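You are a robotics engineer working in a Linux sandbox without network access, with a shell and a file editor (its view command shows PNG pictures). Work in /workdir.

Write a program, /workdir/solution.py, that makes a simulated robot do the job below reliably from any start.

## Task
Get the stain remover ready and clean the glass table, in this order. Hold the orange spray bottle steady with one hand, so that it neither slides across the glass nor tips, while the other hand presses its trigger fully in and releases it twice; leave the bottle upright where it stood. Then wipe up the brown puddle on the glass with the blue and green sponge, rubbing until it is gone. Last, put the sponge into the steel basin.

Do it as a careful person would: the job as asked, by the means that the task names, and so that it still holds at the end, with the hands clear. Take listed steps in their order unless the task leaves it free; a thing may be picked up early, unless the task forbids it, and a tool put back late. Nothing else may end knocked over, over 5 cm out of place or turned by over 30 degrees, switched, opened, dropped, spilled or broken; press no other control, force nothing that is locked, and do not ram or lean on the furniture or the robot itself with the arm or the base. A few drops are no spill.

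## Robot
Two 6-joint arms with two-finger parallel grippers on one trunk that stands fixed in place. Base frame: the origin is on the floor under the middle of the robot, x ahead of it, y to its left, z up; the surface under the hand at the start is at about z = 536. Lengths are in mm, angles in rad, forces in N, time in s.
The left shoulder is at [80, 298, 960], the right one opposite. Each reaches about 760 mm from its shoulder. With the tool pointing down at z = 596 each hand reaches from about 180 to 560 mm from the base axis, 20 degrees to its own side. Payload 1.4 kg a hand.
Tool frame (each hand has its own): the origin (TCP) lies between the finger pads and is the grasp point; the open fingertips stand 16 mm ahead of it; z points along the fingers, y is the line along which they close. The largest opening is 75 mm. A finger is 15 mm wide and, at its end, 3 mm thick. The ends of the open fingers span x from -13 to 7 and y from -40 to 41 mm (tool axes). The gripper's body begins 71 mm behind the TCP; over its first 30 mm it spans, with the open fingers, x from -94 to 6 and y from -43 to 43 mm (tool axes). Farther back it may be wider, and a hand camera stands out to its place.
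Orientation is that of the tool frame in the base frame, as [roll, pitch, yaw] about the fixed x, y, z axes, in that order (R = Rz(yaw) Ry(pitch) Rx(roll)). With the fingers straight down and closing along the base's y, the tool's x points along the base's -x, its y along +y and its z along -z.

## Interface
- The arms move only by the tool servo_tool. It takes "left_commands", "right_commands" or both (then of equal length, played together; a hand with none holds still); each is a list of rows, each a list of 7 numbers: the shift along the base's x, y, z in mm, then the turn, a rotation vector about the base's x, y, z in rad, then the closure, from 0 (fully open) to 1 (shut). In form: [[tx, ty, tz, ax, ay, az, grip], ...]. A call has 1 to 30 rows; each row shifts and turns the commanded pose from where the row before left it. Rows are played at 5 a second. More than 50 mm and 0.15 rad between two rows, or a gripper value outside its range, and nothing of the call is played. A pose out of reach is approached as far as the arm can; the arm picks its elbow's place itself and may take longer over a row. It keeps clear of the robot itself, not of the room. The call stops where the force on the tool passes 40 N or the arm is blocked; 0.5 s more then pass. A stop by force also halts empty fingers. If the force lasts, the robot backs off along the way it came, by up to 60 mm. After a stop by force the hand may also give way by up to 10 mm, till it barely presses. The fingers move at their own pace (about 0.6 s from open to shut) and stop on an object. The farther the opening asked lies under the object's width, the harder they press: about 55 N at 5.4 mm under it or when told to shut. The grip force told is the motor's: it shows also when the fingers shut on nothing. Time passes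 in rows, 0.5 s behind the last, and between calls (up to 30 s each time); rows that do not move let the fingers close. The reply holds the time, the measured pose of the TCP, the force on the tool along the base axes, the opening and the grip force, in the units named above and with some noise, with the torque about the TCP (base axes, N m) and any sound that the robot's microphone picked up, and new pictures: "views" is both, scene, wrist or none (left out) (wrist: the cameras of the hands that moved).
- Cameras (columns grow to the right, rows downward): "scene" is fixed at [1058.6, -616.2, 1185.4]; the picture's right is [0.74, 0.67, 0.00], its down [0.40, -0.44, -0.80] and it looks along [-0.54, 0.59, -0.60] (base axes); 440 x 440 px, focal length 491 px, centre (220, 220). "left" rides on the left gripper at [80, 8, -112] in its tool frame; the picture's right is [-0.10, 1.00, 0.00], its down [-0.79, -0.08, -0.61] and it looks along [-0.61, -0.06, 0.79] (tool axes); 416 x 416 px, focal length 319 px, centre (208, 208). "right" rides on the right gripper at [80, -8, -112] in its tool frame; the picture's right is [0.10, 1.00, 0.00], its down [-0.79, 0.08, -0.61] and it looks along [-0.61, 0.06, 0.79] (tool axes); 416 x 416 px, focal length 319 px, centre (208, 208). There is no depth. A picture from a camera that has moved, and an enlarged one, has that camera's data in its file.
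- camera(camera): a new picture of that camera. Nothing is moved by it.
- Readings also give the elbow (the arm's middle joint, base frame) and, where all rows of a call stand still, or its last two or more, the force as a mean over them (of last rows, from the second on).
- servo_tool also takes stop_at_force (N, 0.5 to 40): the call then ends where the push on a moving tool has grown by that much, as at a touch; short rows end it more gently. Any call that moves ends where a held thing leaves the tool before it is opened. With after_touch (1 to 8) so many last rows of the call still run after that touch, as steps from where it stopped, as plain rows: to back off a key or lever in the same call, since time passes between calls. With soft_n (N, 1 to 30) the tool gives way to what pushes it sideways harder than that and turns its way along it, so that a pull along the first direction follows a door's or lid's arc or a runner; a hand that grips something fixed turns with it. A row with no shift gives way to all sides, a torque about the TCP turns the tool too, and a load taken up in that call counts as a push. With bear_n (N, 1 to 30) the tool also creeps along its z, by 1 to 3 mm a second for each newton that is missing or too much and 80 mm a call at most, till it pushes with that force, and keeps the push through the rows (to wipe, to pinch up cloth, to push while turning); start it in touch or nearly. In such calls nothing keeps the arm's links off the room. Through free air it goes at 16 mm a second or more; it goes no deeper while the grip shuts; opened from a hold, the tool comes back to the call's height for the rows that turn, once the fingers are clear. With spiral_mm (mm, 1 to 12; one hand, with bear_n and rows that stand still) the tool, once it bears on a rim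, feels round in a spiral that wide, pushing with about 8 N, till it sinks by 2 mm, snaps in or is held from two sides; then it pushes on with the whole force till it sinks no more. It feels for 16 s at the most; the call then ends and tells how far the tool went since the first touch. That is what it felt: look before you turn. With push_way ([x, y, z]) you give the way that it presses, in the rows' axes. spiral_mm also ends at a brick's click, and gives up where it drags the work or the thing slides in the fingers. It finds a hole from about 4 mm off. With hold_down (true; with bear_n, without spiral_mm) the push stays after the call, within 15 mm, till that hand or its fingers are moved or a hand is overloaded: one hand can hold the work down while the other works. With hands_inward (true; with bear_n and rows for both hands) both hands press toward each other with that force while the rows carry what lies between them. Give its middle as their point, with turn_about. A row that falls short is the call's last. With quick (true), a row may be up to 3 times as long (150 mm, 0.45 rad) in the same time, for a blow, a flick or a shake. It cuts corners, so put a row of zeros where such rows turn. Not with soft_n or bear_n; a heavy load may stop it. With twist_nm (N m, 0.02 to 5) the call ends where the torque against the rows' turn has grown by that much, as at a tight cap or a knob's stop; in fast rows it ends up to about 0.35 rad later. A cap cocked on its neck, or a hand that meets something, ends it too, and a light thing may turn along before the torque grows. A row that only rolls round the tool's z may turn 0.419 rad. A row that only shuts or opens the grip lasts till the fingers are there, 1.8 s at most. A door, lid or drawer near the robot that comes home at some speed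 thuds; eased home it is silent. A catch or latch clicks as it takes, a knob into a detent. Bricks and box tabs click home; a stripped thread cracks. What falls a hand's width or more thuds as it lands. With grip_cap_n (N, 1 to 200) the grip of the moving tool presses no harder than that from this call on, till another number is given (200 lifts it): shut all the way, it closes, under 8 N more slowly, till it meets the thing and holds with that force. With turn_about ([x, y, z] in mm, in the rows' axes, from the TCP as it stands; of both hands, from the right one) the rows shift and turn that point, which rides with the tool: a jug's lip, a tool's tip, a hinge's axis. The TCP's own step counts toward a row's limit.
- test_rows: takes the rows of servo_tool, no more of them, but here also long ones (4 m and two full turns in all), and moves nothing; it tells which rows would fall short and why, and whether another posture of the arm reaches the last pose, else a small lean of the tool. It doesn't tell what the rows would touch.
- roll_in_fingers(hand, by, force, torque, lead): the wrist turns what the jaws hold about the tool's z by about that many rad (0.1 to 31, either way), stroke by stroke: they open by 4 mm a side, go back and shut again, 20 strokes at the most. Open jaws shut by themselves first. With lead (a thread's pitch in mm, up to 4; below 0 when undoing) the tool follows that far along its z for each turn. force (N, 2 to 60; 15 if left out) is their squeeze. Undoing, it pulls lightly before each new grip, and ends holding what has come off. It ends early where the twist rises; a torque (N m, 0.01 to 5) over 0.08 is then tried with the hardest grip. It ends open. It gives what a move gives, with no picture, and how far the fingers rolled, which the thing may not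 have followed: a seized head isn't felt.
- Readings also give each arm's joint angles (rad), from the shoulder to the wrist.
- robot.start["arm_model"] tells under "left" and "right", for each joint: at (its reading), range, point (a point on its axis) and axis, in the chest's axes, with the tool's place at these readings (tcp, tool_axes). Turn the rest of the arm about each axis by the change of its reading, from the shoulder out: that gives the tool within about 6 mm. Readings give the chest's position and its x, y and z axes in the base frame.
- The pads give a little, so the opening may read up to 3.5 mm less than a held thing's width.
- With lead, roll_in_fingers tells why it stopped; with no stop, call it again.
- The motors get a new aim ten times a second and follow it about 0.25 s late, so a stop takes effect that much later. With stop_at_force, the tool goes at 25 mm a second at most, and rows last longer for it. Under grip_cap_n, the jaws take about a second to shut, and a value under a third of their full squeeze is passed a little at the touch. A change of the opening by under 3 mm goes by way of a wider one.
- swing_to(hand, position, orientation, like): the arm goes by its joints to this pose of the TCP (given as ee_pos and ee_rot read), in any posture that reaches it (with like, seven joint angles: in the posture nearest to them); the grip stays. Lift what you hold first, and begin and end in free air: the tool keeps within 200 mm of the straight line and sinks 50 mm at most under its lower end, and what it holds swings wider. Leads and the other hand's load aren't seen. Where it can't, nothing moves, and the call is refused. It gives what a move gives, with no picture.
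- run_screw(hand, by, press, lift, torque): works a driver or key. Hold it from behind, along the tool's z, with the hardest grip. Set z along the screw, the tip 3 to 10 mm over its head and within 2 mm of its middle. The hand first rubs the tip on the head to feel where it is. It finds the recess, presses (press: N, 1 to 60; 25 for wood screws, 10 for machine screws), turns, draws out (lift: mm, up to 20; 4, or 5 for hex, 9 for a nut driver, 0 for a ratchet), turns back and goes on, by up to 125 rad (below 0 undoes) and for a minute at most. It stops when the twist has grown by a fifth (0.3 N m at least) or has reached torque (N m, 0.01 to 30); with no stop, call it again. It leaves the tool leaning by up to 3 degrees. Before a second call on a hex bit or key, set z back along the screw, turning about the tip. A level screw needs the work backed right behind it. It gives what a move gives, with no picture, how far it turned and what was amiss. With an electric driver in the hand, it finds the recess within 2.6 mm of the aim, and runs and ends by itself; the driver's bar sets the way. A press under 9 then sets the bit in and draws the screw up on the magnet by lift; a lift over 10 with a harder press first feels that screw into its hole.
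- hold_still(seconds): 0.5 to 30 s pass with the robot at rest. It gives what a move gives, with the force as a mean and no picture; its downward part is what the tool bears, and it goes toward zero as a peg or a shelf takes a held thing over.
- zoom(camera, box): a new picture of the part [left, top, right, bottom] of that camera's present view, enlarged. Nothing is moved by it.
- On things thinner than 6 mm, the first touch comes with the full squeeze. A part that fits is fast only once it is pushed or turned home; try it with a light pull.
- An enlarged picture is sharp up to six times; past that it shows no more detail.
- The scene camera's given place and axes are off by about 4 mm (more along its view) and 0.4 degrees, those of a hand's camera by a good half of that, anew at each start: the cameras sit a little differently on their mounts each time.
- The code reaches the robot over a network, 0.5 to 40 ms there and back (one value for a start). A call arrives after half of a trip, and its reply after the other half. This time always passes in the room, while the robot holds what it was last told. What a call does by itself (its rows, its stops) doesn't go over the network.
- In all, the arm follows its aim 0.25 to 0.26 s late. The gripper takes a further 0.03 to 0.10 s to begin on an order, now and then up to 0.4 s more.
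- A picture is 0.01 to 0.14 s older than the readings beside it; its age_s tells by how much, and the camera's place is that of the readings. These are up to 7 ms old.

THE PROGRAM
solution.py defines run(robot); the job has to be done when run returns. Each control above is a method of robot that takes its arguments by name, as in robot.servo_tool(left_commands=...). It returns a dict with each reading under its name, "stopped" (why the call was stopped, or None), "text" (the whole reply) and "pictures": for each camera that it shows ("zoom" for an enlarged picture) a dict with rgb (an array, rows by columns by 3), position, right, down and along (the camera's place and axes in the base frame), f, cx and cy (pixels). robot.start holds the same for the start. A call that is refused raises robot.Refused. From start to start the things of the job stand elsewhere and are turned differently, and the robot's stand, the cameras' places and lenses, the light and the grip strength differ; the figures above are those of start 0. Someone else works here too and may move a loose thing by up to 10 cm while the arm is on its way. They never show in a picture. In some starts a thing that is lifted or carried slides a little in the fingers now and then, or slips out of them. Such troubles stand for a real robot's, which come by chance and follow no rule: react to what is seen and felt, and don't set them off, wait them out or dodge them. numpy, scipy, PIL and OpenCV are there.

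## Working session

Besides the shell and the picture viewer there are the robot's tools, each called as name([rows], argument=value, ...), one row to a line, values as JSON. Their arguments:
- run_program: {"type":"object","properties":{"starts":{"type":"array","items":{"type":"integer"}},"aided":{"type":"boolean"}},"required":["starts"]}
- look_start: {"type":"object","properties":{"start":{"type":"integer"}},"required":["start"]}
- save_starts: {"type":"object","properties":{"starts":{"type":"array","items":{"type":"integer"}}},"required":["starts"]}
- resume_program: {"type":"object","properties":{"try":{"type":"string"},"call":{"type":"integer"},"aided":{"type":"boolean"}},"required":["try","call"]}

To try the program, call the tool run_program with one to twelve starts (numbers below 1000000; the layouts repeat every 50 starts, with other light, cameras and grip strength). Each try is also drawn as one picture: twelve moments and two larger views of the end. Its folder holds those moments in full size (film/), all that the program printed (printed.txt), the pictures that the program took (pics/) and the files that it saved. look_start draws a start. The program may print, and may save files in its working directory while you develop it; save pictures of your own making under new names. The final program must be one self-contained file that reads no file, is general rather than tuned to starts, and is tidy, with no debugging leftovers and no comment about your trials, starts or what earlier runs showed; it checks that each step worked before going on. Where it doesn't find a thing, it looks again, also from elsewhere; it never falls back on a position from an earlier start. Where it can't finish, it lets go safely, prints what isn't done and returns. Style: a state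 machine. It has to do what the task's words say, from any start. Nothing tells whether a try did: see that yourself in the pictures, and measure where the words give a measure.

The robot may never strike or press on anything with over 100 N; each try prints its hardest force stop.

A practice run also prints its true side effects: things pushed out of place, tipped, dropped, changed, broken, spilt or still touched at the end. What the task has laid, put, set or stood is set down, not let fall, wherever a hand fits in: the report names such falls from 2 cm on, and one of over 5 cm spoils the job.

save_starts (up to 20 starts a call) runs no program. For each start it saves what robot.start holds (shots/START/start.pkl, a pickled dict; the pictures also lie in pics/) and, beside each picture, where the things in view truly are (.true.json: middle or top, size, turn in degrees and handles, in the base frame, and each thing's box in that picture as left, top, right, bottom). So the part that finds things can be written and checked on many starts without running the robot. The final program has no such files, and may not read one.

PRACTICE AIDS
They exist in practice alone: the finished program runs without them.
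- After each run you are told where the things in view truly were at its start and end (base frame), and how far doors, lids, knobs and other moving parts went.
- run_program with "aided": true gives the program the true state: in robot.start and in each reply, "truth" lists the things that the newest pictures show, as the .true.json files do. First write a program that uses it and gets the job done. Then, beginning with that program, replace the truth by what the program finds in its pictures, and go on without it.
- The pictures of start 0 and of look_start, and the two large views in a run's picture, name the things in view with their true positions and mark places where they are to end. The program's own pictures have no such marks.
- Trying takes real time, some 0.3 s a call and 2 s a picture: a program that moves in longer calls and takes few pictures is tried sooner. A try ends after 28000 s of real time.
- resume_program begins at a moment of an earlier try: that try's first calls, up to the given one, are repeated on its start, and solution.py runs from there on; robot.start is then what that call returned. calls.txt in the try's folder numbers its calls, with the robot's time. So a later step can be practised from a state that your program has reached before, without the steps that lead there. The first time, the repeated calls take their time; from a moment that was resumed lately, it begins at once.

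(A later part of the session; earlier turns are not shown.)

```bash
cd /workdir; ./build.sh src/[0-9]*; wc -l solution.py; awk 'length>120' solution.py; grep -n "DEV\|FAKE\|open(\|truth" solution.py; python3 -c "import ast;ast.parse(open('solution.py').read())"; ls src; cat build.sh; diff -r /tmp/src_087 src
```

```text
2105 solution.py
00_head.py
10_geometry.py
20_arm.py
30_vision.py
40_finding.py
50_motion.py
60_grasps.py
62_sponge.py
65_scout.py
70_job.py
#!/bin/bash
cd /workdir; cat "$@" > solution.py; python3 -m py_compile solution.py
diff -r /tmp/src_087/40_finding.py src/40_finding.py
103c103
<     CELL, FAINT, STRONG = 2.0, 0.2, 0.36
---
>     CELL, TRACE, FAINT, STRONG = 2.0, 0.1, 0.2, 0.36
146,148c146,158
<         """The points of the clearly brown patches that lie mostly in the region."""
<         patches = [patch for patch in self.patches((self.tone > self.FAINT) & self.widened(region, 70), 8)
<                    if region[patch].mean() > 0.6 and self.tone[patch].max() > self.STRONG]
---
>         """The points of the clearly brown patches and the specks amid clean glass that lie mostly in the region."""
>         def is_brown(patch):
>             return self.tone[patch].max() > self.STRONG
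> 
>         def is_speck(patch):
>             around = self.widened(patch, 10) & ~self.widened(patch, 4)
>             stands_out = self.tone[patch].max() > self.tone[around].max() + self.TRACE
>             return stands_out and self.seen[around].all() and patch.sum() * self.CELL ** 2 < 160
> 
>         tone = self.tone * self.widened(region, 70)
>         patches = [*filter(is_brown, self.patches(tone > self.FAINT, 8)),
>                    *filter(is_speck, self.patches(tone > self.TRACE, 8))]
>         patches = [patch for patch in patches if region[patch].mean() > 0.6]
diff -r /tmp/src_087/60_grasps.py src/60_grasps.py
3a4
> HAND_CAMERA = np.array([80.0, 0, -112])
40,43c41,43
<             spot = np.array([ahead, 0, 209 + ahead / 8]) - 5 * z
<             hidden = -70 < (spot + 80 * x - 140 * z)[0] < 65
<             merit = -abs(flip * degrees + 15) / 50 - abs(ahead + degrees / 10) / 15 - 3 * hidden
<             yield Grasp(pose(tool_axes(z, x), spot), merit)
---
>             tool = backed(pose(tool_axes(z, x), (ahead, 0, 209 + ahead / 8)), 5)
>             hidden = -70 < apply(backed(tool, 28), HAND_CAMERA)[0] < 65
>             yield Grasp(tool, -abs(flip * degrees + 15) / 50 - abs(ahead + degrees / 10) / 15 - 3 * hidden)
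81c81,84
<     """Where fingers that lie so cover trigger and neck and have the most room to the rest; None if there is little."""
---
>     """Where fingers that lie so cover trigger and neck and have the most room to the rest; None if there is little.
> 
>     A pinch counts less if it brings the hand's camera over the head, which then hides the bottle.
>     """
107,109c110,113
<             merit = -45 / margin - abs(roll) / 12 - (swing / 15) ** 2 - abs(slope) / 30
<             best, pinch = margin, Pinch(pose(axes, spot + (front - rear) / 2 * across), merit,
<                                         across, front + rear, pressed + rear)
---
>             tool = pose(axes, spot + (front - rear) / 2 * across)
>             hidden = max(0, HEAD_WIDTH - apply(tool, HAND_CAMERA)[1])
>             merit = -45 / margin - abs(roll) / 12 - (swing / 15) ** 2 - abs(slope) / 30 - hidden / 3
>             best, pinch = margin, Pinch(tool, merit, across, front + rear, pressed + rear)
```

run_program(starts=[2036,2038,2001,2005,2009,2013,2017,2021,2024,2027,2018,2030])

```text
start 2036: the program ran to its end; ended at 209 s after 159 calls; force stops 0; side effects: none; picture: runs/090_start2036/film.png
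truly, at the start (base frame, mm): small spray bottle middle [581.0, -10.0, 648.0], turned -61.0 degrees; small spray bottle trigger middle [567.0, 17.0, 716.0], turned to -0.0 degrees (shut 0.0, open 20.0); sponge middle [597.0, 214.0, 552.0]; steel basin middle [535.0, -238.0, 575.0], turned 140.0 degrees
truly, at the end (base frame, mm): small spray bottle middle [580.0, -11.0, 648.0], turned -61.0 degrees; small spray bottle trigger middle [566.0, 16.0, 716.0], turned to -0.0 degrees (shut 0.0, open 20.0); sponge middle [536.0, -230.0, 556.0]; steel basin middle [535.0, -238.0, 575.0], turned 140.0 degrees
truly, parts that move: small spray bottle trigger turns from 0 (shut) to 20 (open) degrees: -0 at the start, -0 to 20 on the way, -0 at the end
The job is done.

start 2038: the program ran to its end; ended at 207 s after 164 calls; force stops 0; side effects: none; picture: runs/090_start2038/film.png
truly, at the start (base frame, mm): small spray bottle middle [335.0, -5.0, 648.0], turned 107.0 degrees; small spray bottle trigger middle [344.0, -35.0, 716.0], turned to -0.0 degrees (shut 0.0, open 20.0); sponge middle [554.0, 111.0, 552.0]; steel basin middle [533.0, -202.0, 575.0], turned 30.0 degrees
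truly, at the end (base frame, mm): small spray bottle middle [333.0, -4.0, 648.0], turned 107.0 degrees; small spray bottle trigger middle [342.0, -33.0, 716.0], turned to -0.0 degrees (shut 0.0, open 20.0); sponge middle [538.0, -201.0, 556.0]; steel basin middle [533.0, -202.0, 575.0], turned 30.0 degrees
truly, parts that move: small spray bottle trigger turns from 0 (shut) to 20 (open) degrees: -0 at the start, -0 to 20 on the way, -0 at the end
The job is done.

start 2001: the program ran to its end; ended at 231 s after 169 calls; force stops 0; side effects: none; picture: runs/090_start2001/film.png
truly, at the start (base frame, mm): small spray bottle middle [434.0, -18.0, 648.0], turned 135.0 degrees; small spray bottle trigger middle [456.0, -40.0, 716.0], turned to -0.0 degrees (shut 0.0, open 20.0); sponge middle [524.0, 149.0, 552.0]; steel basin middle [487.0, -317.0, 575.0], turned -162.0 degrees
truly, at the end (base frame, mm): small spray bottle middle [432.0, -21.0, 648.0], turned 135.0 degrees; small spray bottle trigger middle [454.0, -42.0, 716.0], turned to -0.0 degrees (shut 0.0, open 20.0); sponge middle [485.0, -313.0, 556.0]; steel basin middle [487.0, -317.0, 575.0], turned -162.0 degrees
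truly, parts that move: small spray bottle trigger turns from 0 (shut) to 20 (open) degrees: -0 at the start, -0 to 20 on the way, -0 at the end
The job is done.

start 2005: the program ran to its end; ended at 211 s after 168 calls; force stops 0; side effects: none; picture: runs/090_start2005/film.png
truly, at the start (base frame, mm): small spray bottle middle [508.0, -33.0, 648.0], turned -51.0 degrees; small spray bottle trigger middle [489.0, -9.0, 716.0], turned to -0.0 degrees (shut 0.0, open 20.0); sponge middle [537.0, 186.0, 552.0]; steel basin middle [678.0, -243.0, 575.0], turned 69.0 degrees
truly, at the end (base frame, mm): small spray bottle middle [508.0, -33.0, 648.0], turned -51.0 degrees; small spray bottle trigger middle [488.0, -10.0, 716.0], turned to -0.0 degrees (shut 0.0, open 20.0); sponge middle [673.0, -227.0, 556.0]; steel basin middle [678.0, -243.0, 575.0], turned 69.0 degrees
truly, parts that move: small spray bottle trigger turns from 0 (shut) to 20 (open) degrees: -0 at the start, -0 to 20 on the way, -0 at the end
The job is done.

start 2009: the program ran to its end; ended at 226 s after 176 calls; force stops 0; side effects: none; picture: runs/090_start2009/film.png
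truly, at the start (base frame, mm): small spray bottle middle [597.0, 39.0, 648.0], turned 55.0 degrees; small spray bottle trigger middle [579.0, 14.0, 716.0], turned to -0.0 degrees (shut 0.0, open 20.0); sponge middle [482.0, 255.0, 552.0]; steel basin middle [467.0, -302.0, 575.0], turned -13.0 degrees
truly, at the end (base frame, mm): small spray bottle middle [598.0, 40.0, 648.0], turned 55.0 degrees; small spray bottle trigger middle [580.0, 15.0, 716.0], turned to -0.0 degrees (shut 0.0, open 20.0); sponge middle [474.0, -316.0, 556.0]; steel basin middle [467.0, -302.0, 575.0], turned -13.0 degrees
truly, parts that move: small spray bottle trigger turns from 0 (shut) to 20 (open) degrees: -0 at the start, -0 to 20 on the way, -0 at the end
The job is done.

start 2013: the program ran to its end; ended at 209 s after 159 calls; force stops 0; side effects: none; picture: runs/090_start2013/film.png
truly, at the start (base frame, mm): small spray bottle middle [525.0, -83.0, 648.0], turned -33.0 degrees; small spray bottle trigger middle [499.0, -66.0, 716.0], turned to -0.0 degrees (shut 0.0, open 20.0); sponge middle [530.0, 329.0, 552.0]; steel basin middle [675.0, -295.0, 575.0], turned 59.0 degrees
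truly, at the end (base frame, mm): small spray bottle middle [526.0, -84.0, 648.0], turned -35.0 degrees; small spray bottle trigger middle [501.0, -67.0, 716.0], turned to -0.0 degrees (shut 0.0, open 20.0); sponge middle [667.0, -290.0, 556.0]; steel basin middle [675.0, -295.0, 575.0], turned 59.0 degrees
truly, parts that move: small spray bottle trigger turns from 0 (shut) to 20 (open) degrees: -0 at the start, -0 to 20 on the way, -0 at the end
The job is done.

start 2017: the program ran to its end; ended at 217 s after 169 calls; force stops 0; side effects: none; picture: runs/090_start2017/film.png
truly, at the start (base frame, mm): small spray bottle middle [541.0, 5.0, 648.0], turned -124.0 degrees; small spray bottle trigger middle [559.0, 30.0, 716.0], turned to -0.0 degrees (shut 0.0, open 20.0); sponge middle [508.0, 403.0, 552.0]; steel basin middle [632.0, -209.0, 575.0], turned -54.0 degrees
truly, at the end (base frame, mm): small spray bottle middle [540.0, 6.0, 648.0], turned -123.0 degrees; small spray bottle trigger middle [557.0, 31.0, 716.0], turned to -0.0 degrees (shut 0.0, open 20.0); sponge middle [621.0, -202.0, 556.0]; steel basin middle [632.0, -209.0, 575.0], turned -54.0 degrees
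truly, parts that move: small spray bottle trigger turns from 0 (shut) to 20 (open) degrees: -0 at the start, -0 to 20 on the way, -0 at the end
The job is done.

start 2021: the program ran to its end; ended at 225 s after 192 calls; force stops 0; side effects: none; picture: runs/090_start2021/film.png
truly, at the start (base frame, mm): small spray bottle middle [410.0, -121.0, 648.0], turned 152.0 degrees; small spray bottle trigger middle [437.0, -135.0, 716.0], turned to -0.0 degrees (shut 0.0, open 20.0); sponge middle [626.0, 228.0, 552.0]; steel basin middle [676.0, -208.0, 575.0], turned 2.0 degrees
truly, at the end (base frame, mm): small spray bottle middle [411.0, -121.0, 648.0], turned 152.0 degrees; small spray bottle trigger middle [438.0, -135.0, 716.0], turned to -0.0 degrees (shut 0.0, open 20.0); sponge middle [669.0, -219.0, 556.0]; steel basin middle [676.0, -208.0, 575.0], turned 2.0 degrees
truly, parts that move: small spray bottle trigger turns from 0 (shut) to 20 (open) degrees: -0 at the start, -0 to 20 on the way, -0 at the end
Setback while picking up the sponge: the right hand pushes the blue-green thing along
The job is done.

start 2024: the program ran to its end; ended at 214 s after 185 calls; force stops 0; side effects: none; picture: runs/090_start2024/film.png
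truly, at the start (base frame, mm): small spray bottle middle [449.0, -118.0, 648.0], turned -81.0 degrees; small spray bottle trigger middle [444.0, -88.0, 716.0], turned to -0.0 degrees (shut 0.0, open 20.0); sponge middle [540.0, 151.0, 552.0]; steel basin middle [659.0, -270.0, 575.0], turned -125.0 degrees
truly, at the end (base frame, mm): small spray bottle middle [452.0, -119.0, 648.0], turned -80.0 degrees; small spray bottle trigger middle [446.0, -89.0, 716.0], turned to -0.0 degrees (shut 0.0, open 20.0); sponge middle [643.0, -279.0, 556.0]; steel basin middle [659.0, -270.0, 575.0], turned -125.0 degrees
truly, parts that move: small spray bottle trigger turns from 0 (shut) to 20 (open) degrees: -0 at the start, -0 to 20 on the way, -0 at the end
The job is done.

start 2027: the program ran to its end; ended at 224 s after 168 calls; force stops 0; side effects: none; picture: runs/090_start2027/film.png
truly, at the start (base frame, mm): small spray bottle middle [403.0, -105.0, 648.0], turned 112.0 degrees; small spray bottle trigger middle [414.0, -133.0, 716.0], turned to -0.0 degrees (shut 0.0, open 20.0); sponge middle [481.0, 198.0, 552.0]; steel basin middle [587.0, -387.0, 575.0], turned -136.0 degrees
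truly, at the end (base frame, mm): small spray bottle middle [401.0, -106.0, 648.0], turned 111.0 degrees; small spray bottle trigger middle [412.0, -134.0, 716.0], turned to -0.0 degrees (shut 0.0, open 20.0); sponge middle [573.0, -371.0, 556.0]; steel basin middle [587.0, -387.0, 575.0], turned -136.0 degrees
truly, parts that move: small spray bottle trigger turns from 0 (shut) to 20 (open) degrees: -0 at the start, -0 to 20 on the way, -0 at the end
The job is done.

start 2018: the program ran to its end; ended at 240 s after 184 calls; force stops 0; side effects: none; picture: runs/090_start2018/film.png
truly, at the start (base frame, mm): small spray bottle middle [444.0, -39.0, 648.0], turned 78.0 degrees; small spray bottle trigger middle [438.0, -69.0, 716.0], turned to -0.0 degrees (shut 0.0, open 20.0); sponge middle [508.0, 146.0, 552.0]; steel basin middle [494.0, -320.0, 575.0], turned 72.0 degrees
truly, at the end (base frame, mm): small spray bottle middle [444.0, -39.0, 648.0], turned 76.0 degrees; small spray bottle trigger middle [437.0, -69.0, 716.0], turned to -0.0 degrees (shut 0.0, open 20.0); sponge middle [503.0, -309.0, 556.0]; steel basin middle [494.0, -320.0, 575.0], turned 72.0 degrees
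truly, parts that move: small spray bottle trigger turns from 0 (shut) to 20 (open) degrees: -0 at the start, -0 to 20 on the way, -0 at the end
The job is done.

start 2030: the program ran to its end; ended at 210 s after 166 calls; force stops 0; side effects: none; picture: runs/090_start2030/film.png
truly, at the start (base frame, mm): small spray bottle middle [615.0, 56.0, 648.0], turned -150.0 degrees; small spray bottle trigger middle [641.0, 71.0, 716.0], turned to -0.0 degrees (shut 0.0, open 20.0); sponge middle [527.0, 252.0, 552.0]; steel basin middle [658.0, -229.0, 575.0], turned 32.0 degrees
truly, at the end (base frame, mm): small spray bottle middle [617.0, 58.0, 648.0], turned -150.0 degrees; small spray bottle trigger middle [643.0, 74.0, 716.0], turned to -0.0 degrees (shut 0.0, open 20.0); sponge middle [656.0, -218.0, 556.0]; steel basin middle [658.0, -229.0, 575.0], turned 32.0 degrees
truly, parts that move: small spray bottle trigger turns from 0 (shut) to 20 (open) degrees: -0 at the start, -0 to 20 on the way, -0 at the end
The job is done.
```

```bash
cd /workdir; cat dev/ends.py; python3 dev/ends.py 090 ends90_a.png 2036 2038 2001 2005 2009 2013; python3 dev/ends.py 090 ends90_b.png 2017 2021 2024 2027 2018 2030; ls ends90*
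```

```text
import sys,glob
from PIL import Image,ImageDraw
run=sys.argv[1];starts=sys.argv[3:]
W=440;cols=4;rows=(len(starts)*2+cols-1)//cols
M=Image.new('RGB',(W*cols,W*rows))
for i,s in enumerate(starts):
    f=sorted(glob.glob(f'runs/{run}_start{s}/film/*.png'))
    for j,p in enumerate((f[0],f[-1])):
        im=Image.open(p).convert('RGB').resize((W,W));ImageDraw.Draw(im).text((5,5),f'{s} '+('start','end')[j],fill=(255,255,0))
        k=2*i+j;M.paste(im,(k%cols*W,k//cols*W))
M.save(sys.argv[2])
ends90_a.png
ends90_b.png
```

View /workdir/ends90_a.png

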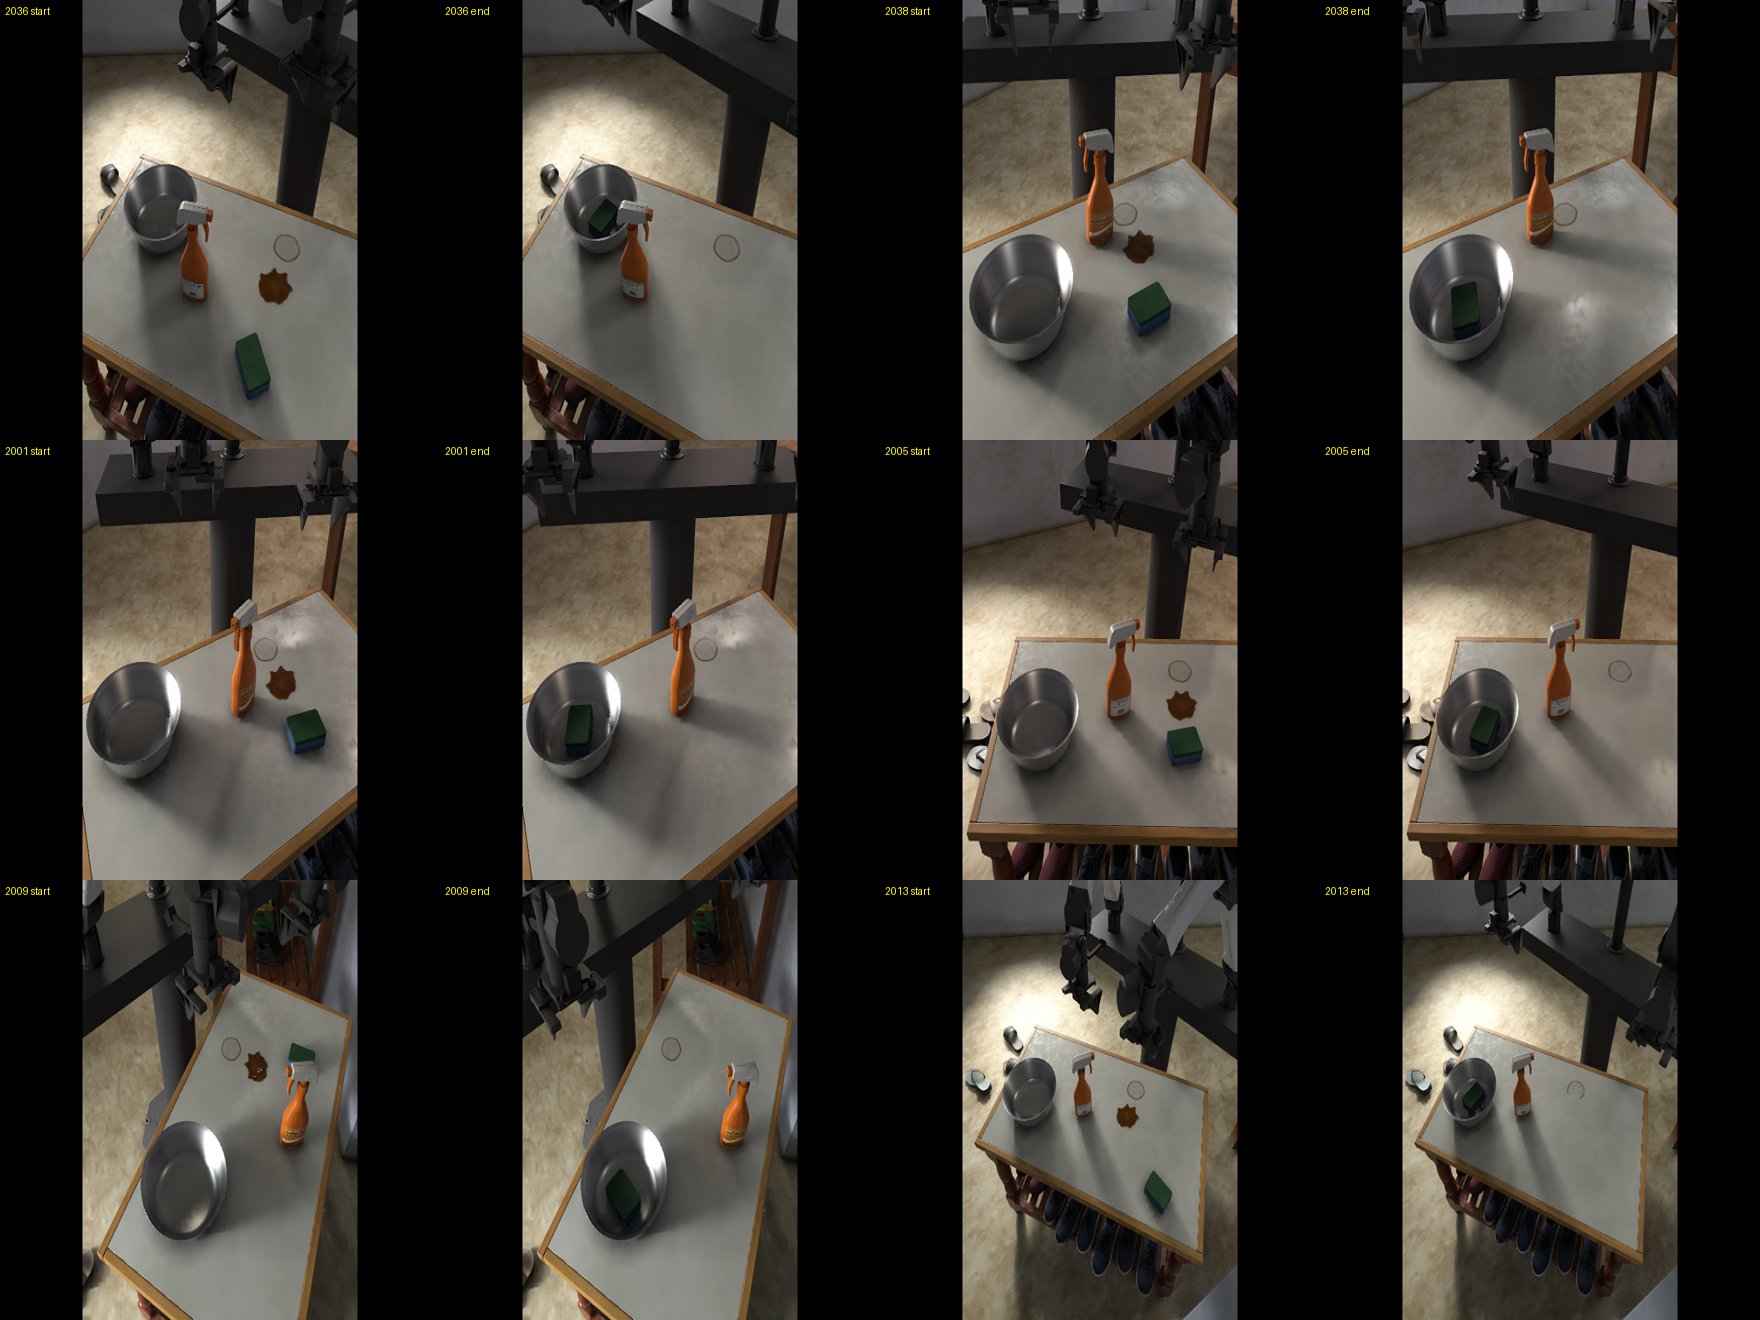

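View /workdir/ends90_b.png

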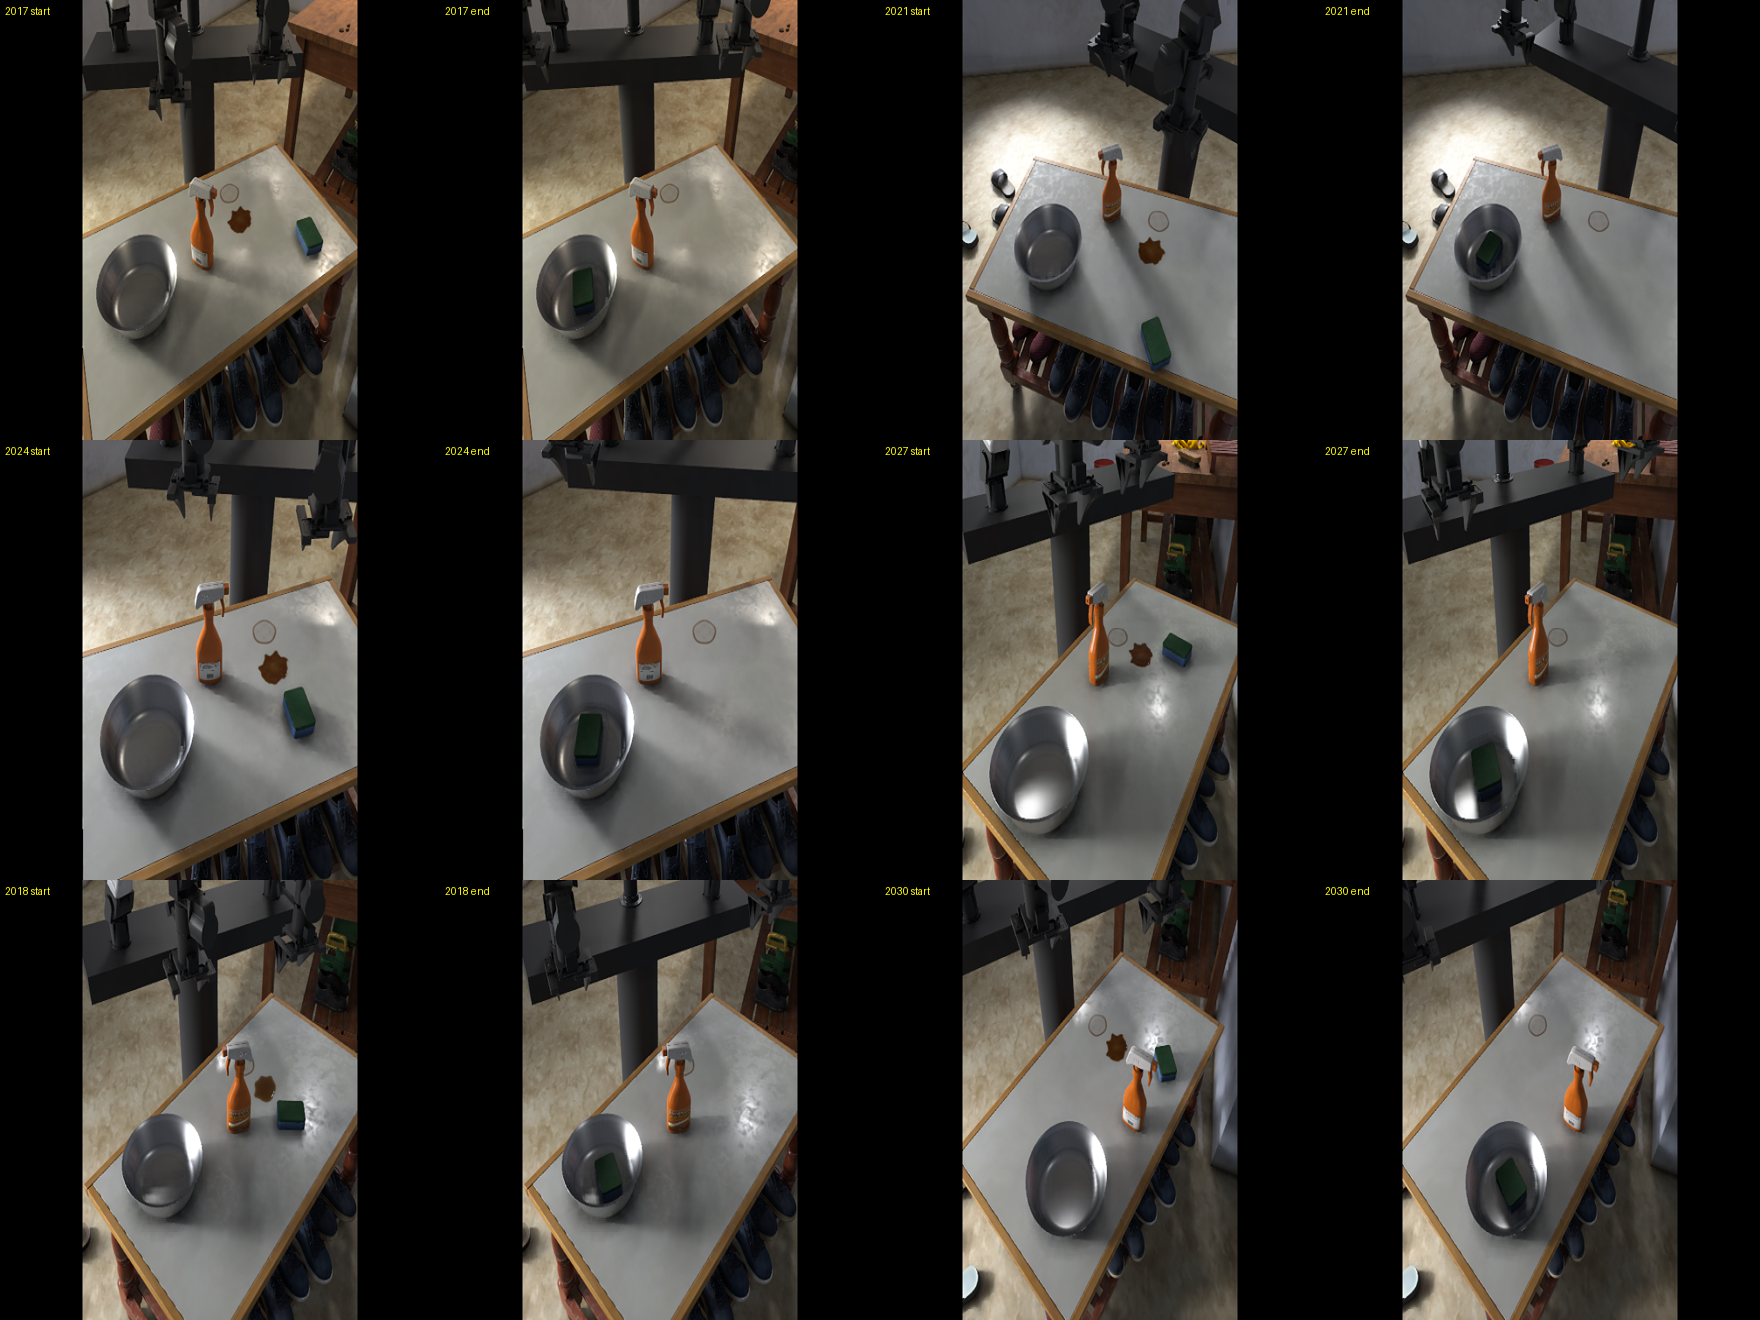

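```bash
cd /workdir; cat src/50_motion.py
```

```text
# --------------------------------------------------------------------------- moving

RUN_IN = 55.0


class Setback(Exception):
    """A step did not work out; it may be tried again."""


@dataclass
class Load:
    """What a hand holds, and the tool's pose in that thing's frame."""

    shape: Shape
    grasp: np.ndarray

    @property
    def balls(self):
        return placed(np.linalg.inv(self.grasp), self.shape.balls)


class Hand:
    """Drives one arm and its camera.

    The joints stick, so each is aimed past its goal by its slack. The tool lies off its reading by `twist` and
    `shift`, as the camera last measured them; all poses given to a hand or told by it have that error taken out.
    """

    FINEST_STEP = np.array([1.2, 1.2, 2.0, 2.5, 3.0, 6.0]) / 1000

    def __init__(self, rig, name):
        self.rig, self.name = rig, name
        self.arm = Arm(rig.robot.start, name)
        self.command, self.closure = self.reported, 0.0
        self.twist, self.shift = np.eye(3), np.zeros(3)
        self.load, self.tried = None, []
        self.camera = Camera(rig.robot.start["pictures"][name])
        self.mount = np.linalg.inv(self.reported) @ self.camera.place
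        self.mount_errors = [(np.zeros(3), 0.01)]

    @property
    def reported(self):
        reading = self.rig.reading
        return pose(Rotation.from_euler("xyz", reading[self.name + "_ee_rot"]).as_matrix(),
                    reading[self.name + "_ee_pos"])

    @property
    def tool(self):
        return self.truly(self.reported)

    @property
    def q(self):
        return self.arm.solve(self.reported)[0]

    @property
    def opening(self):
        return self.rig.reading[self.name + "_opening"]

    @property
    def squeeze(self):
        return self.rig.reading[self.name + "_grip_force"]

    @property
    def cargo(self):
        return None if self.load is None else self.load.balls

    def holds(self):
        """Whether the fingers press on the load. They may ease off it for a moment, so a no is read again."""
        for _ in range(4):
            if self.squeeze > 2 and self.opening > held_width(self.load.shape) - 6:
                return True
            self.rig.call("hold_still", seconds=0.5)
        return False

    def balls(self, q=None):
        """Balls over the arm as it truly lies when it reads these joint angles, or its present ones."""
        tool = self.tool if q is None else self.truly(self.arm.tool(q))
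        return self.arm.balls(self.arm.solve(tool)[0], self.opening, self.cargo)

    def truly(self, read):
        return pose(self.twist @ read[:3, :3], read[:3, 3] + self.shift)

    def as_read(self, tool):
        return pose(self.twist.T @ tool[:3, :3], tool[:3, 3] - self.shift)

    def room(self, tool):
        return self.arm.solve(self.as_read(tool))[1]

    def rows(self, aims, closures):
        """The robot's arguments for going on from the commanded pose through these poses."""
        rows = [[*(aim - begin)[:3, 3], *turn_between(begin, aim), closure]
                for begin, aim, closure in zip([self.command, *aims], aims, closures)]
        return {self.name + "_commands": np.round(rows, 6).tolist()}

    def in_short_steps(self, steps):
        """These (pose, closure) steps from the commanded pose on, each split till it fits into a row."""
        for (begin, _), (aim, closure) in itertools.pairwise([(self.command, None), *steps]):
            count = int(max(distance(begin, aim) / 48, angle(begin, aim) / 0.145)) + 1
            yield from ((between(begin, aim, k / count), closure) for k in range(1, count + 1))

    def short_of(self, aim, shift, rotation):
        """The pose that lies so many mm and rad from the aim toward where the hand is."""
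        moved = between(aim, self.reported, shift / max(distance(aim, self.reported), shift, 0.1))
        turned = between(aim, self.reported, rotation / max(angle(aim, self.reported), rotation, 0.001))
        return pose(turned[:3, :3], moved[:3, 3])

    def play(self, aims, closures, **options):
        """Commands these tool poses, as the robot reads them, one a row.

        The robot ends a call at a row that falls short, and keeps the nearest pose as its command. It also stops where
        a held thing has only eased off a pad for a moment. Unless the hand is stuck, the move then goes on.
        """
        steps, retries = [*zip(aims, closures)], 25
        while steps := [*self.in_short_steps(steps)]:
            reply = self.rig.call("servo_tool", **self.rows(*zip(*steps[:30])), **options)
            stop = reply["stopped"]
            eased = re.search(r"row (\d+).*left the tool", stop or "")
            short = re.search(r"out of reach.*?row (\d+).*?short by ([\d.]+) mm and ([\d.]+) rad", reply["text"])
            played = int((eased or short)[1]) if eased or short else min(len(steps), 30)
            aim, self.closure = steps[played - 1]
            self.command = self.reported if stop else aim
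            if short and not stop:
                self.command = self.short_of(aim, float(short[2]), float(short[3]))
            if eased and retries and angle(self.reported, aim) < 0.35 and (self.load is None or self.holds()):
                played, retries = played - 1, retries - 1
            elif stop or distance(self.command, aim) > 20:
                raise Setback(f"the {self.name} arm {stop or 'fell short'}")
            steps = steps[played:]

    def follow(self, path, closures=None, touching=False, lead=1.0, **options):
        """Takes the arm through these joint angles, one set a row, each aimed `lead` times its slack ahead.

        In free air, where the joints come to rest tells what the robot truly holds as its commanded pose.
        """
        goal, way, aims = self.q, np.zeros(6), []
        for q in path:
            moves = np.abs(q - goal) > self.FINEST_STEP
            goal, way, slack = np.where(moves, q, goal), np.where(moves, np.sign(q - goal), way), self.arm.slack(q)
            aims.append(np.clip(goal + lead * way * slack, self.arm.low, self.arm.high))
        self.play([self.arm.tool(aim) for aim in aims], closures or [self.closure] * len(aims), **options)
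        if not touching:
            held = self.q + np.where(way != 0, way * slack, np.clip(aims[-1] - self.q, -slack, slack))
            self.command = between(self.command, self.arm.tool(held), 0.3)

    def joints_for(self, tool):
        q = self.arm.nearest(self.as_read(tool))
        if q is None:
            raise Setback(f"the {self.name} arm does not reach there")
        return q

    def glide(self, goal, step=10.0, tolerance=None, touching=False):
        """Moves in a straight line and, with a tolerance (mm), corrects till it is there."""
        begin = self.tool
        count = int(max(distance(begin, goal) / step, angle(begin, goal) / 0.1)) + 1
        path = [self.joints_for(between(begin, goal, k / count)) for k in range(1, count + 1)]
        self.follow(path, touching=touching)
        aim = self.arm.tool(path[-1])
        for attempt in range(6 if tolerance else 0):
            if max(distance(self.reported, aim), 60 * angle(self.reported, aim)) < tolerance + 0.35 * attempt:
                break
            self.follow(path[-1:], lead=0.9)

    def withdraw(self, offset):
        """Moves straight by the offset, or by as much of it as the arm reaches."""
        for share in (1.0, 0.7, 0.4):
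            if self.arm.nearest(shifted(self.reported, share * offset)) is not None:
                self.glide(shifted(self.tool, share * offset))
                return

    def can_follow(self, path):
        """Whether the robot, which keeps clear of itself, takes the arm along these joint angles."""
        aims = [self.arm.tool(q) for q in path[::-(len(path) // 30 + 1)][::-1]]
        return "short" not in self.rig.call("test_rows", **self.rows(aims, [self.closure] * len(aims)))["text"]

    def can_enter(self, tool, obstacles):
        """Whether the arm can come before this tool pose past the obstacles, and onto it along its fingers."""
        path = [self.arm.nearest(self.as_read(backed(tool, back))) for back in (40, 20, 0)]
        reaches = all(q is not None for q in path) and self.can_follow(path)
        return reaches and self.route(backed(tool, RUN_IN), obstacles) is not None

    def route(self, goal, obstacles):
        """Joint angles in small steps that lead to the goal past the obstacles and the other arm, or None."""
        end = self.arm.nearest(self.as_read(goal))
        if end is None:
            return None
        obstacles = np.vstack([obstacles, self.rig.other(self).balls()])
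        paths = plan_routes(self.arm, self.q, end, lambda q: clearances(self.balls(q), obstacles))
        return next(filter(self.can_follow, itertools.islice(paths, 6)), None)

    def travel_to_first(self, goals, obstacles):
        """Moves to the first of these goals that has a route, and gives it."""
        for goal in goals[:15]:
            path = self.route(goal, obstacles)
            if path:
                self.follow(path[1:-3:2] + path[-3:])
                return goal
        raise Setback(f"the {self.name} arm has no free route")

    def travel(self, goal, obstacles):
        self.travel_to_first([goal], obstacles)

    def rest(self):
        """Aims each joint where it is, so that no earlier push lasts and its friction holds it either way."""
        position, orientation, joints = (self.rig.reading[self.name + part]
                                         for part in ("_ee_pos", "_ee_rot", "_joint angles"))
        try:
            self.rig.call("swing_to", hand=self.name, position=position, orientation=orientation, like=joints)
            self.command = pose(Rotation.from_euler("xyz", orientation).as_matrix(), position)
        except Setback:
            self.play([self.reported], [self.closure])

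    def bear_down(self, point, force):
        """Presses what the fingers hold onto the table, over this point, till the hand is moved again.

        It presses less where the command would lie so far off that the robot takes the arm for blocked.
        """
        begin = self.q
        give = self.arm.bearing(begin, point - self.shift, force) - begin
        give *= min(1.0, 80 / distance(self.arm.tool(begin + give), self.reported))
        aims = [self.arm.tool(begin + share * give) for share in (0.3, 0.6, 1, 1)]
        with contextlib.suppress(Setback):
            self.play(aims, [self.closure] * len(aims))

    def set_jaws(self, opening, force=None):
        options, rows = ({}, 3) if force is None else ({"grip_cap_n": force}, 7)
        self.play([self.command] * rows, [closure_for(opening)] * rows, **options)

    def check_mount(self, picture):
        """Notes how far the open fingers show from where the camera's stated place puts them."""
        view, tool = View(picture), self.reported
        view.seen[int(view.project(apply(tool, (7, 0, -22)))[1]):] = 0
        spread = np.array([3, 3, 3, 0.001, 0.001, 0.001])
        place, found = fit_shape(fingers_shape(self.opening), view, tool, spread, (10, 6, 4, 3))
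        self.mount_errors.append((apply(np.linalg.inv(tool), place[:3, 3]), found ** 4))

    def eye_at(self, tool):
        errors, weights = zip(*self.mount_errors)
        return tool @ shifted(self.mount, -np.average(errors, 0, weights))

    def look(self):
        picture = self.rig.picture("camera", camera=self.name)
        if self.opening > OPEN - 3 and len(self.mount_errors) < 6:
            self.check_mount(picture)
        gripper = picture["rgb"][-70:-5, 60:-60]
        view = View(picture, colour_cast(gripper))
        view.place = self.eye_at(self.tool)
        view.hide(self.tool, hand_solids(self.opening), 0.02)
        view.hide_balls(self.rig.other(self).balls())
        if self.load:
            view.hide(self.tool @ np.linalg.inv(self.load.grasp), self.load.shape.solids, 0.04)
        return view

    def facing(self, tool, point, share):
        """The tool pose turned by this share of what brings the point into the free middle of the hand's picture."""
        eye = self.eye_at(tool)
        return swung(tool, eye[:3, 3], eye[:3, :3] @ (0, -0.18, 1), point - eye[:3, 3], share)

    def recognise(self, shape, guess, view=None, roughly=True):
        """The place at which the hand sees a thing, of which it has a rough or a close guess."""
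        view, fits = view or self.look(), []
        if not roughly:
            fits += [fit_shape(shape, view, guess, np.array([3, 3, 3, 0.02, 0.02, 0.02]), (28, *REACHES))]
        if roughly or last(fits[0]) < 0.6:
            fits += [fit_shape(shape, view, start, np.array([12, 12, 12, 0.06, 0.06, 0.08]))
                     for start in (guess, slide_onto(shape, view, guess, 70))]
        place, score = max(fits, key=last)
        if score < (0.55 if roughly else 0.5):
            raise Setback(f"the {self.name} hand does not see the {shape.tint} thing where it was")
        return place

    def settle(self, shape, seen, grasp, leeway, tolerance=1.0):
        """Moves the hand till it is within the leeway (mm along its axes) of its grasp on the thing it sees."""
        first = seen
        for share in (0.5, 0.5, 0.65, 0.8, 1.0, 1.3):
            miss = apply(np.linalg.inv(seen @ grasp), self.tool[:3, 3])
            if (np.abs(miss) < share * np.array(leeway)).all():
                return seen
            self.glide(seen @ grasp, 8, tolerance)
            seen = self.recognise(shape, seen, roughly=False)
            if np.hypot(*(apply(seen, shape.middle) - apply(first, shape.middle))[:2]) > 8:
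                raise Setback(f"the {self.name} hand pushes the {shape.tint} thing along")
        raise Setback(f"the {self.name} hand stays {np.linalg.norm(miss):.0f} mm off its grasp")

    def correct(self, seen, place):
        """Takes the hand to lie so that a thing which shows at `seen` is at `place`."""
        tool = place @ np.linalg.inv(seen) @ self.tool
        self.twist, self.shift = tool[:3, :3] @ self.reported[:3, :3].T, tool[:3, 3] - self.reported[:3, 3]

    def level_on(self, seen):
        """Corrects the hand's lean and height by a thing that stands on the table, and gives the thing's place."""
        place = levelled(seen, self.tool[:3, 3])
        self.correct(seen, place)
        return place


def closure_for(opening):
    return float(np.clip(1 - opening / OPEN, 0, 1))


class Rig:
    """The robot with its newest readings."""

    def __init__(self, robot):
        self.robot = robot
        self.reading = dict(robot.start)
        self.camera = View(robot.start["pictures"]["scene"])
        self.cast = colour_cast(self.camera.sample(self.camera.colour, self.camera.project(WORK_AREA)))
        self.left, self.right = Hand(self, "left"), Hand(self, "right")
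        self.hands = (self.left, self.right)

    def other(self, hand):
        return self.right if hand is self.left else self.left

    def call(self, control, **arguments):
        try:
            reply = getattr(self.robot, control)(**arguments)
        except self.robot.Refused as refusal:
            raise Setback(f"{control} was refused: {refusal}") from refusal
        self.reading.update(reply)
        return reply

    def picture(self, control, **arguments):
        return next(iter(self.call(control, **arguments)["pictures"].values()))

    def look(self, around=None, radius=0.0):
        """The scene camera's view, or its part within the radius of a point, without what the arms hide."""
        if around is None:
            picture = self.picture("camera", camera="scene")
        else:
            half = np.clip(radius * self.camera.focal / self.camera.depth(around), 30, self.camera.size.min() / 2)
            middle = np.clip(self.camera.project(around), half, self.camera.size - half)
            picture = self.picture("zoom", camera="scene", box=[*(middle - half).tolist(), *(middle + half).tolist()])
        view = View(picture, self.cast, fixed=True)
        for hand in self.hands:
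            view.hide_balls(hand.balls() + [0, 0, 0, 6])
        return view
```

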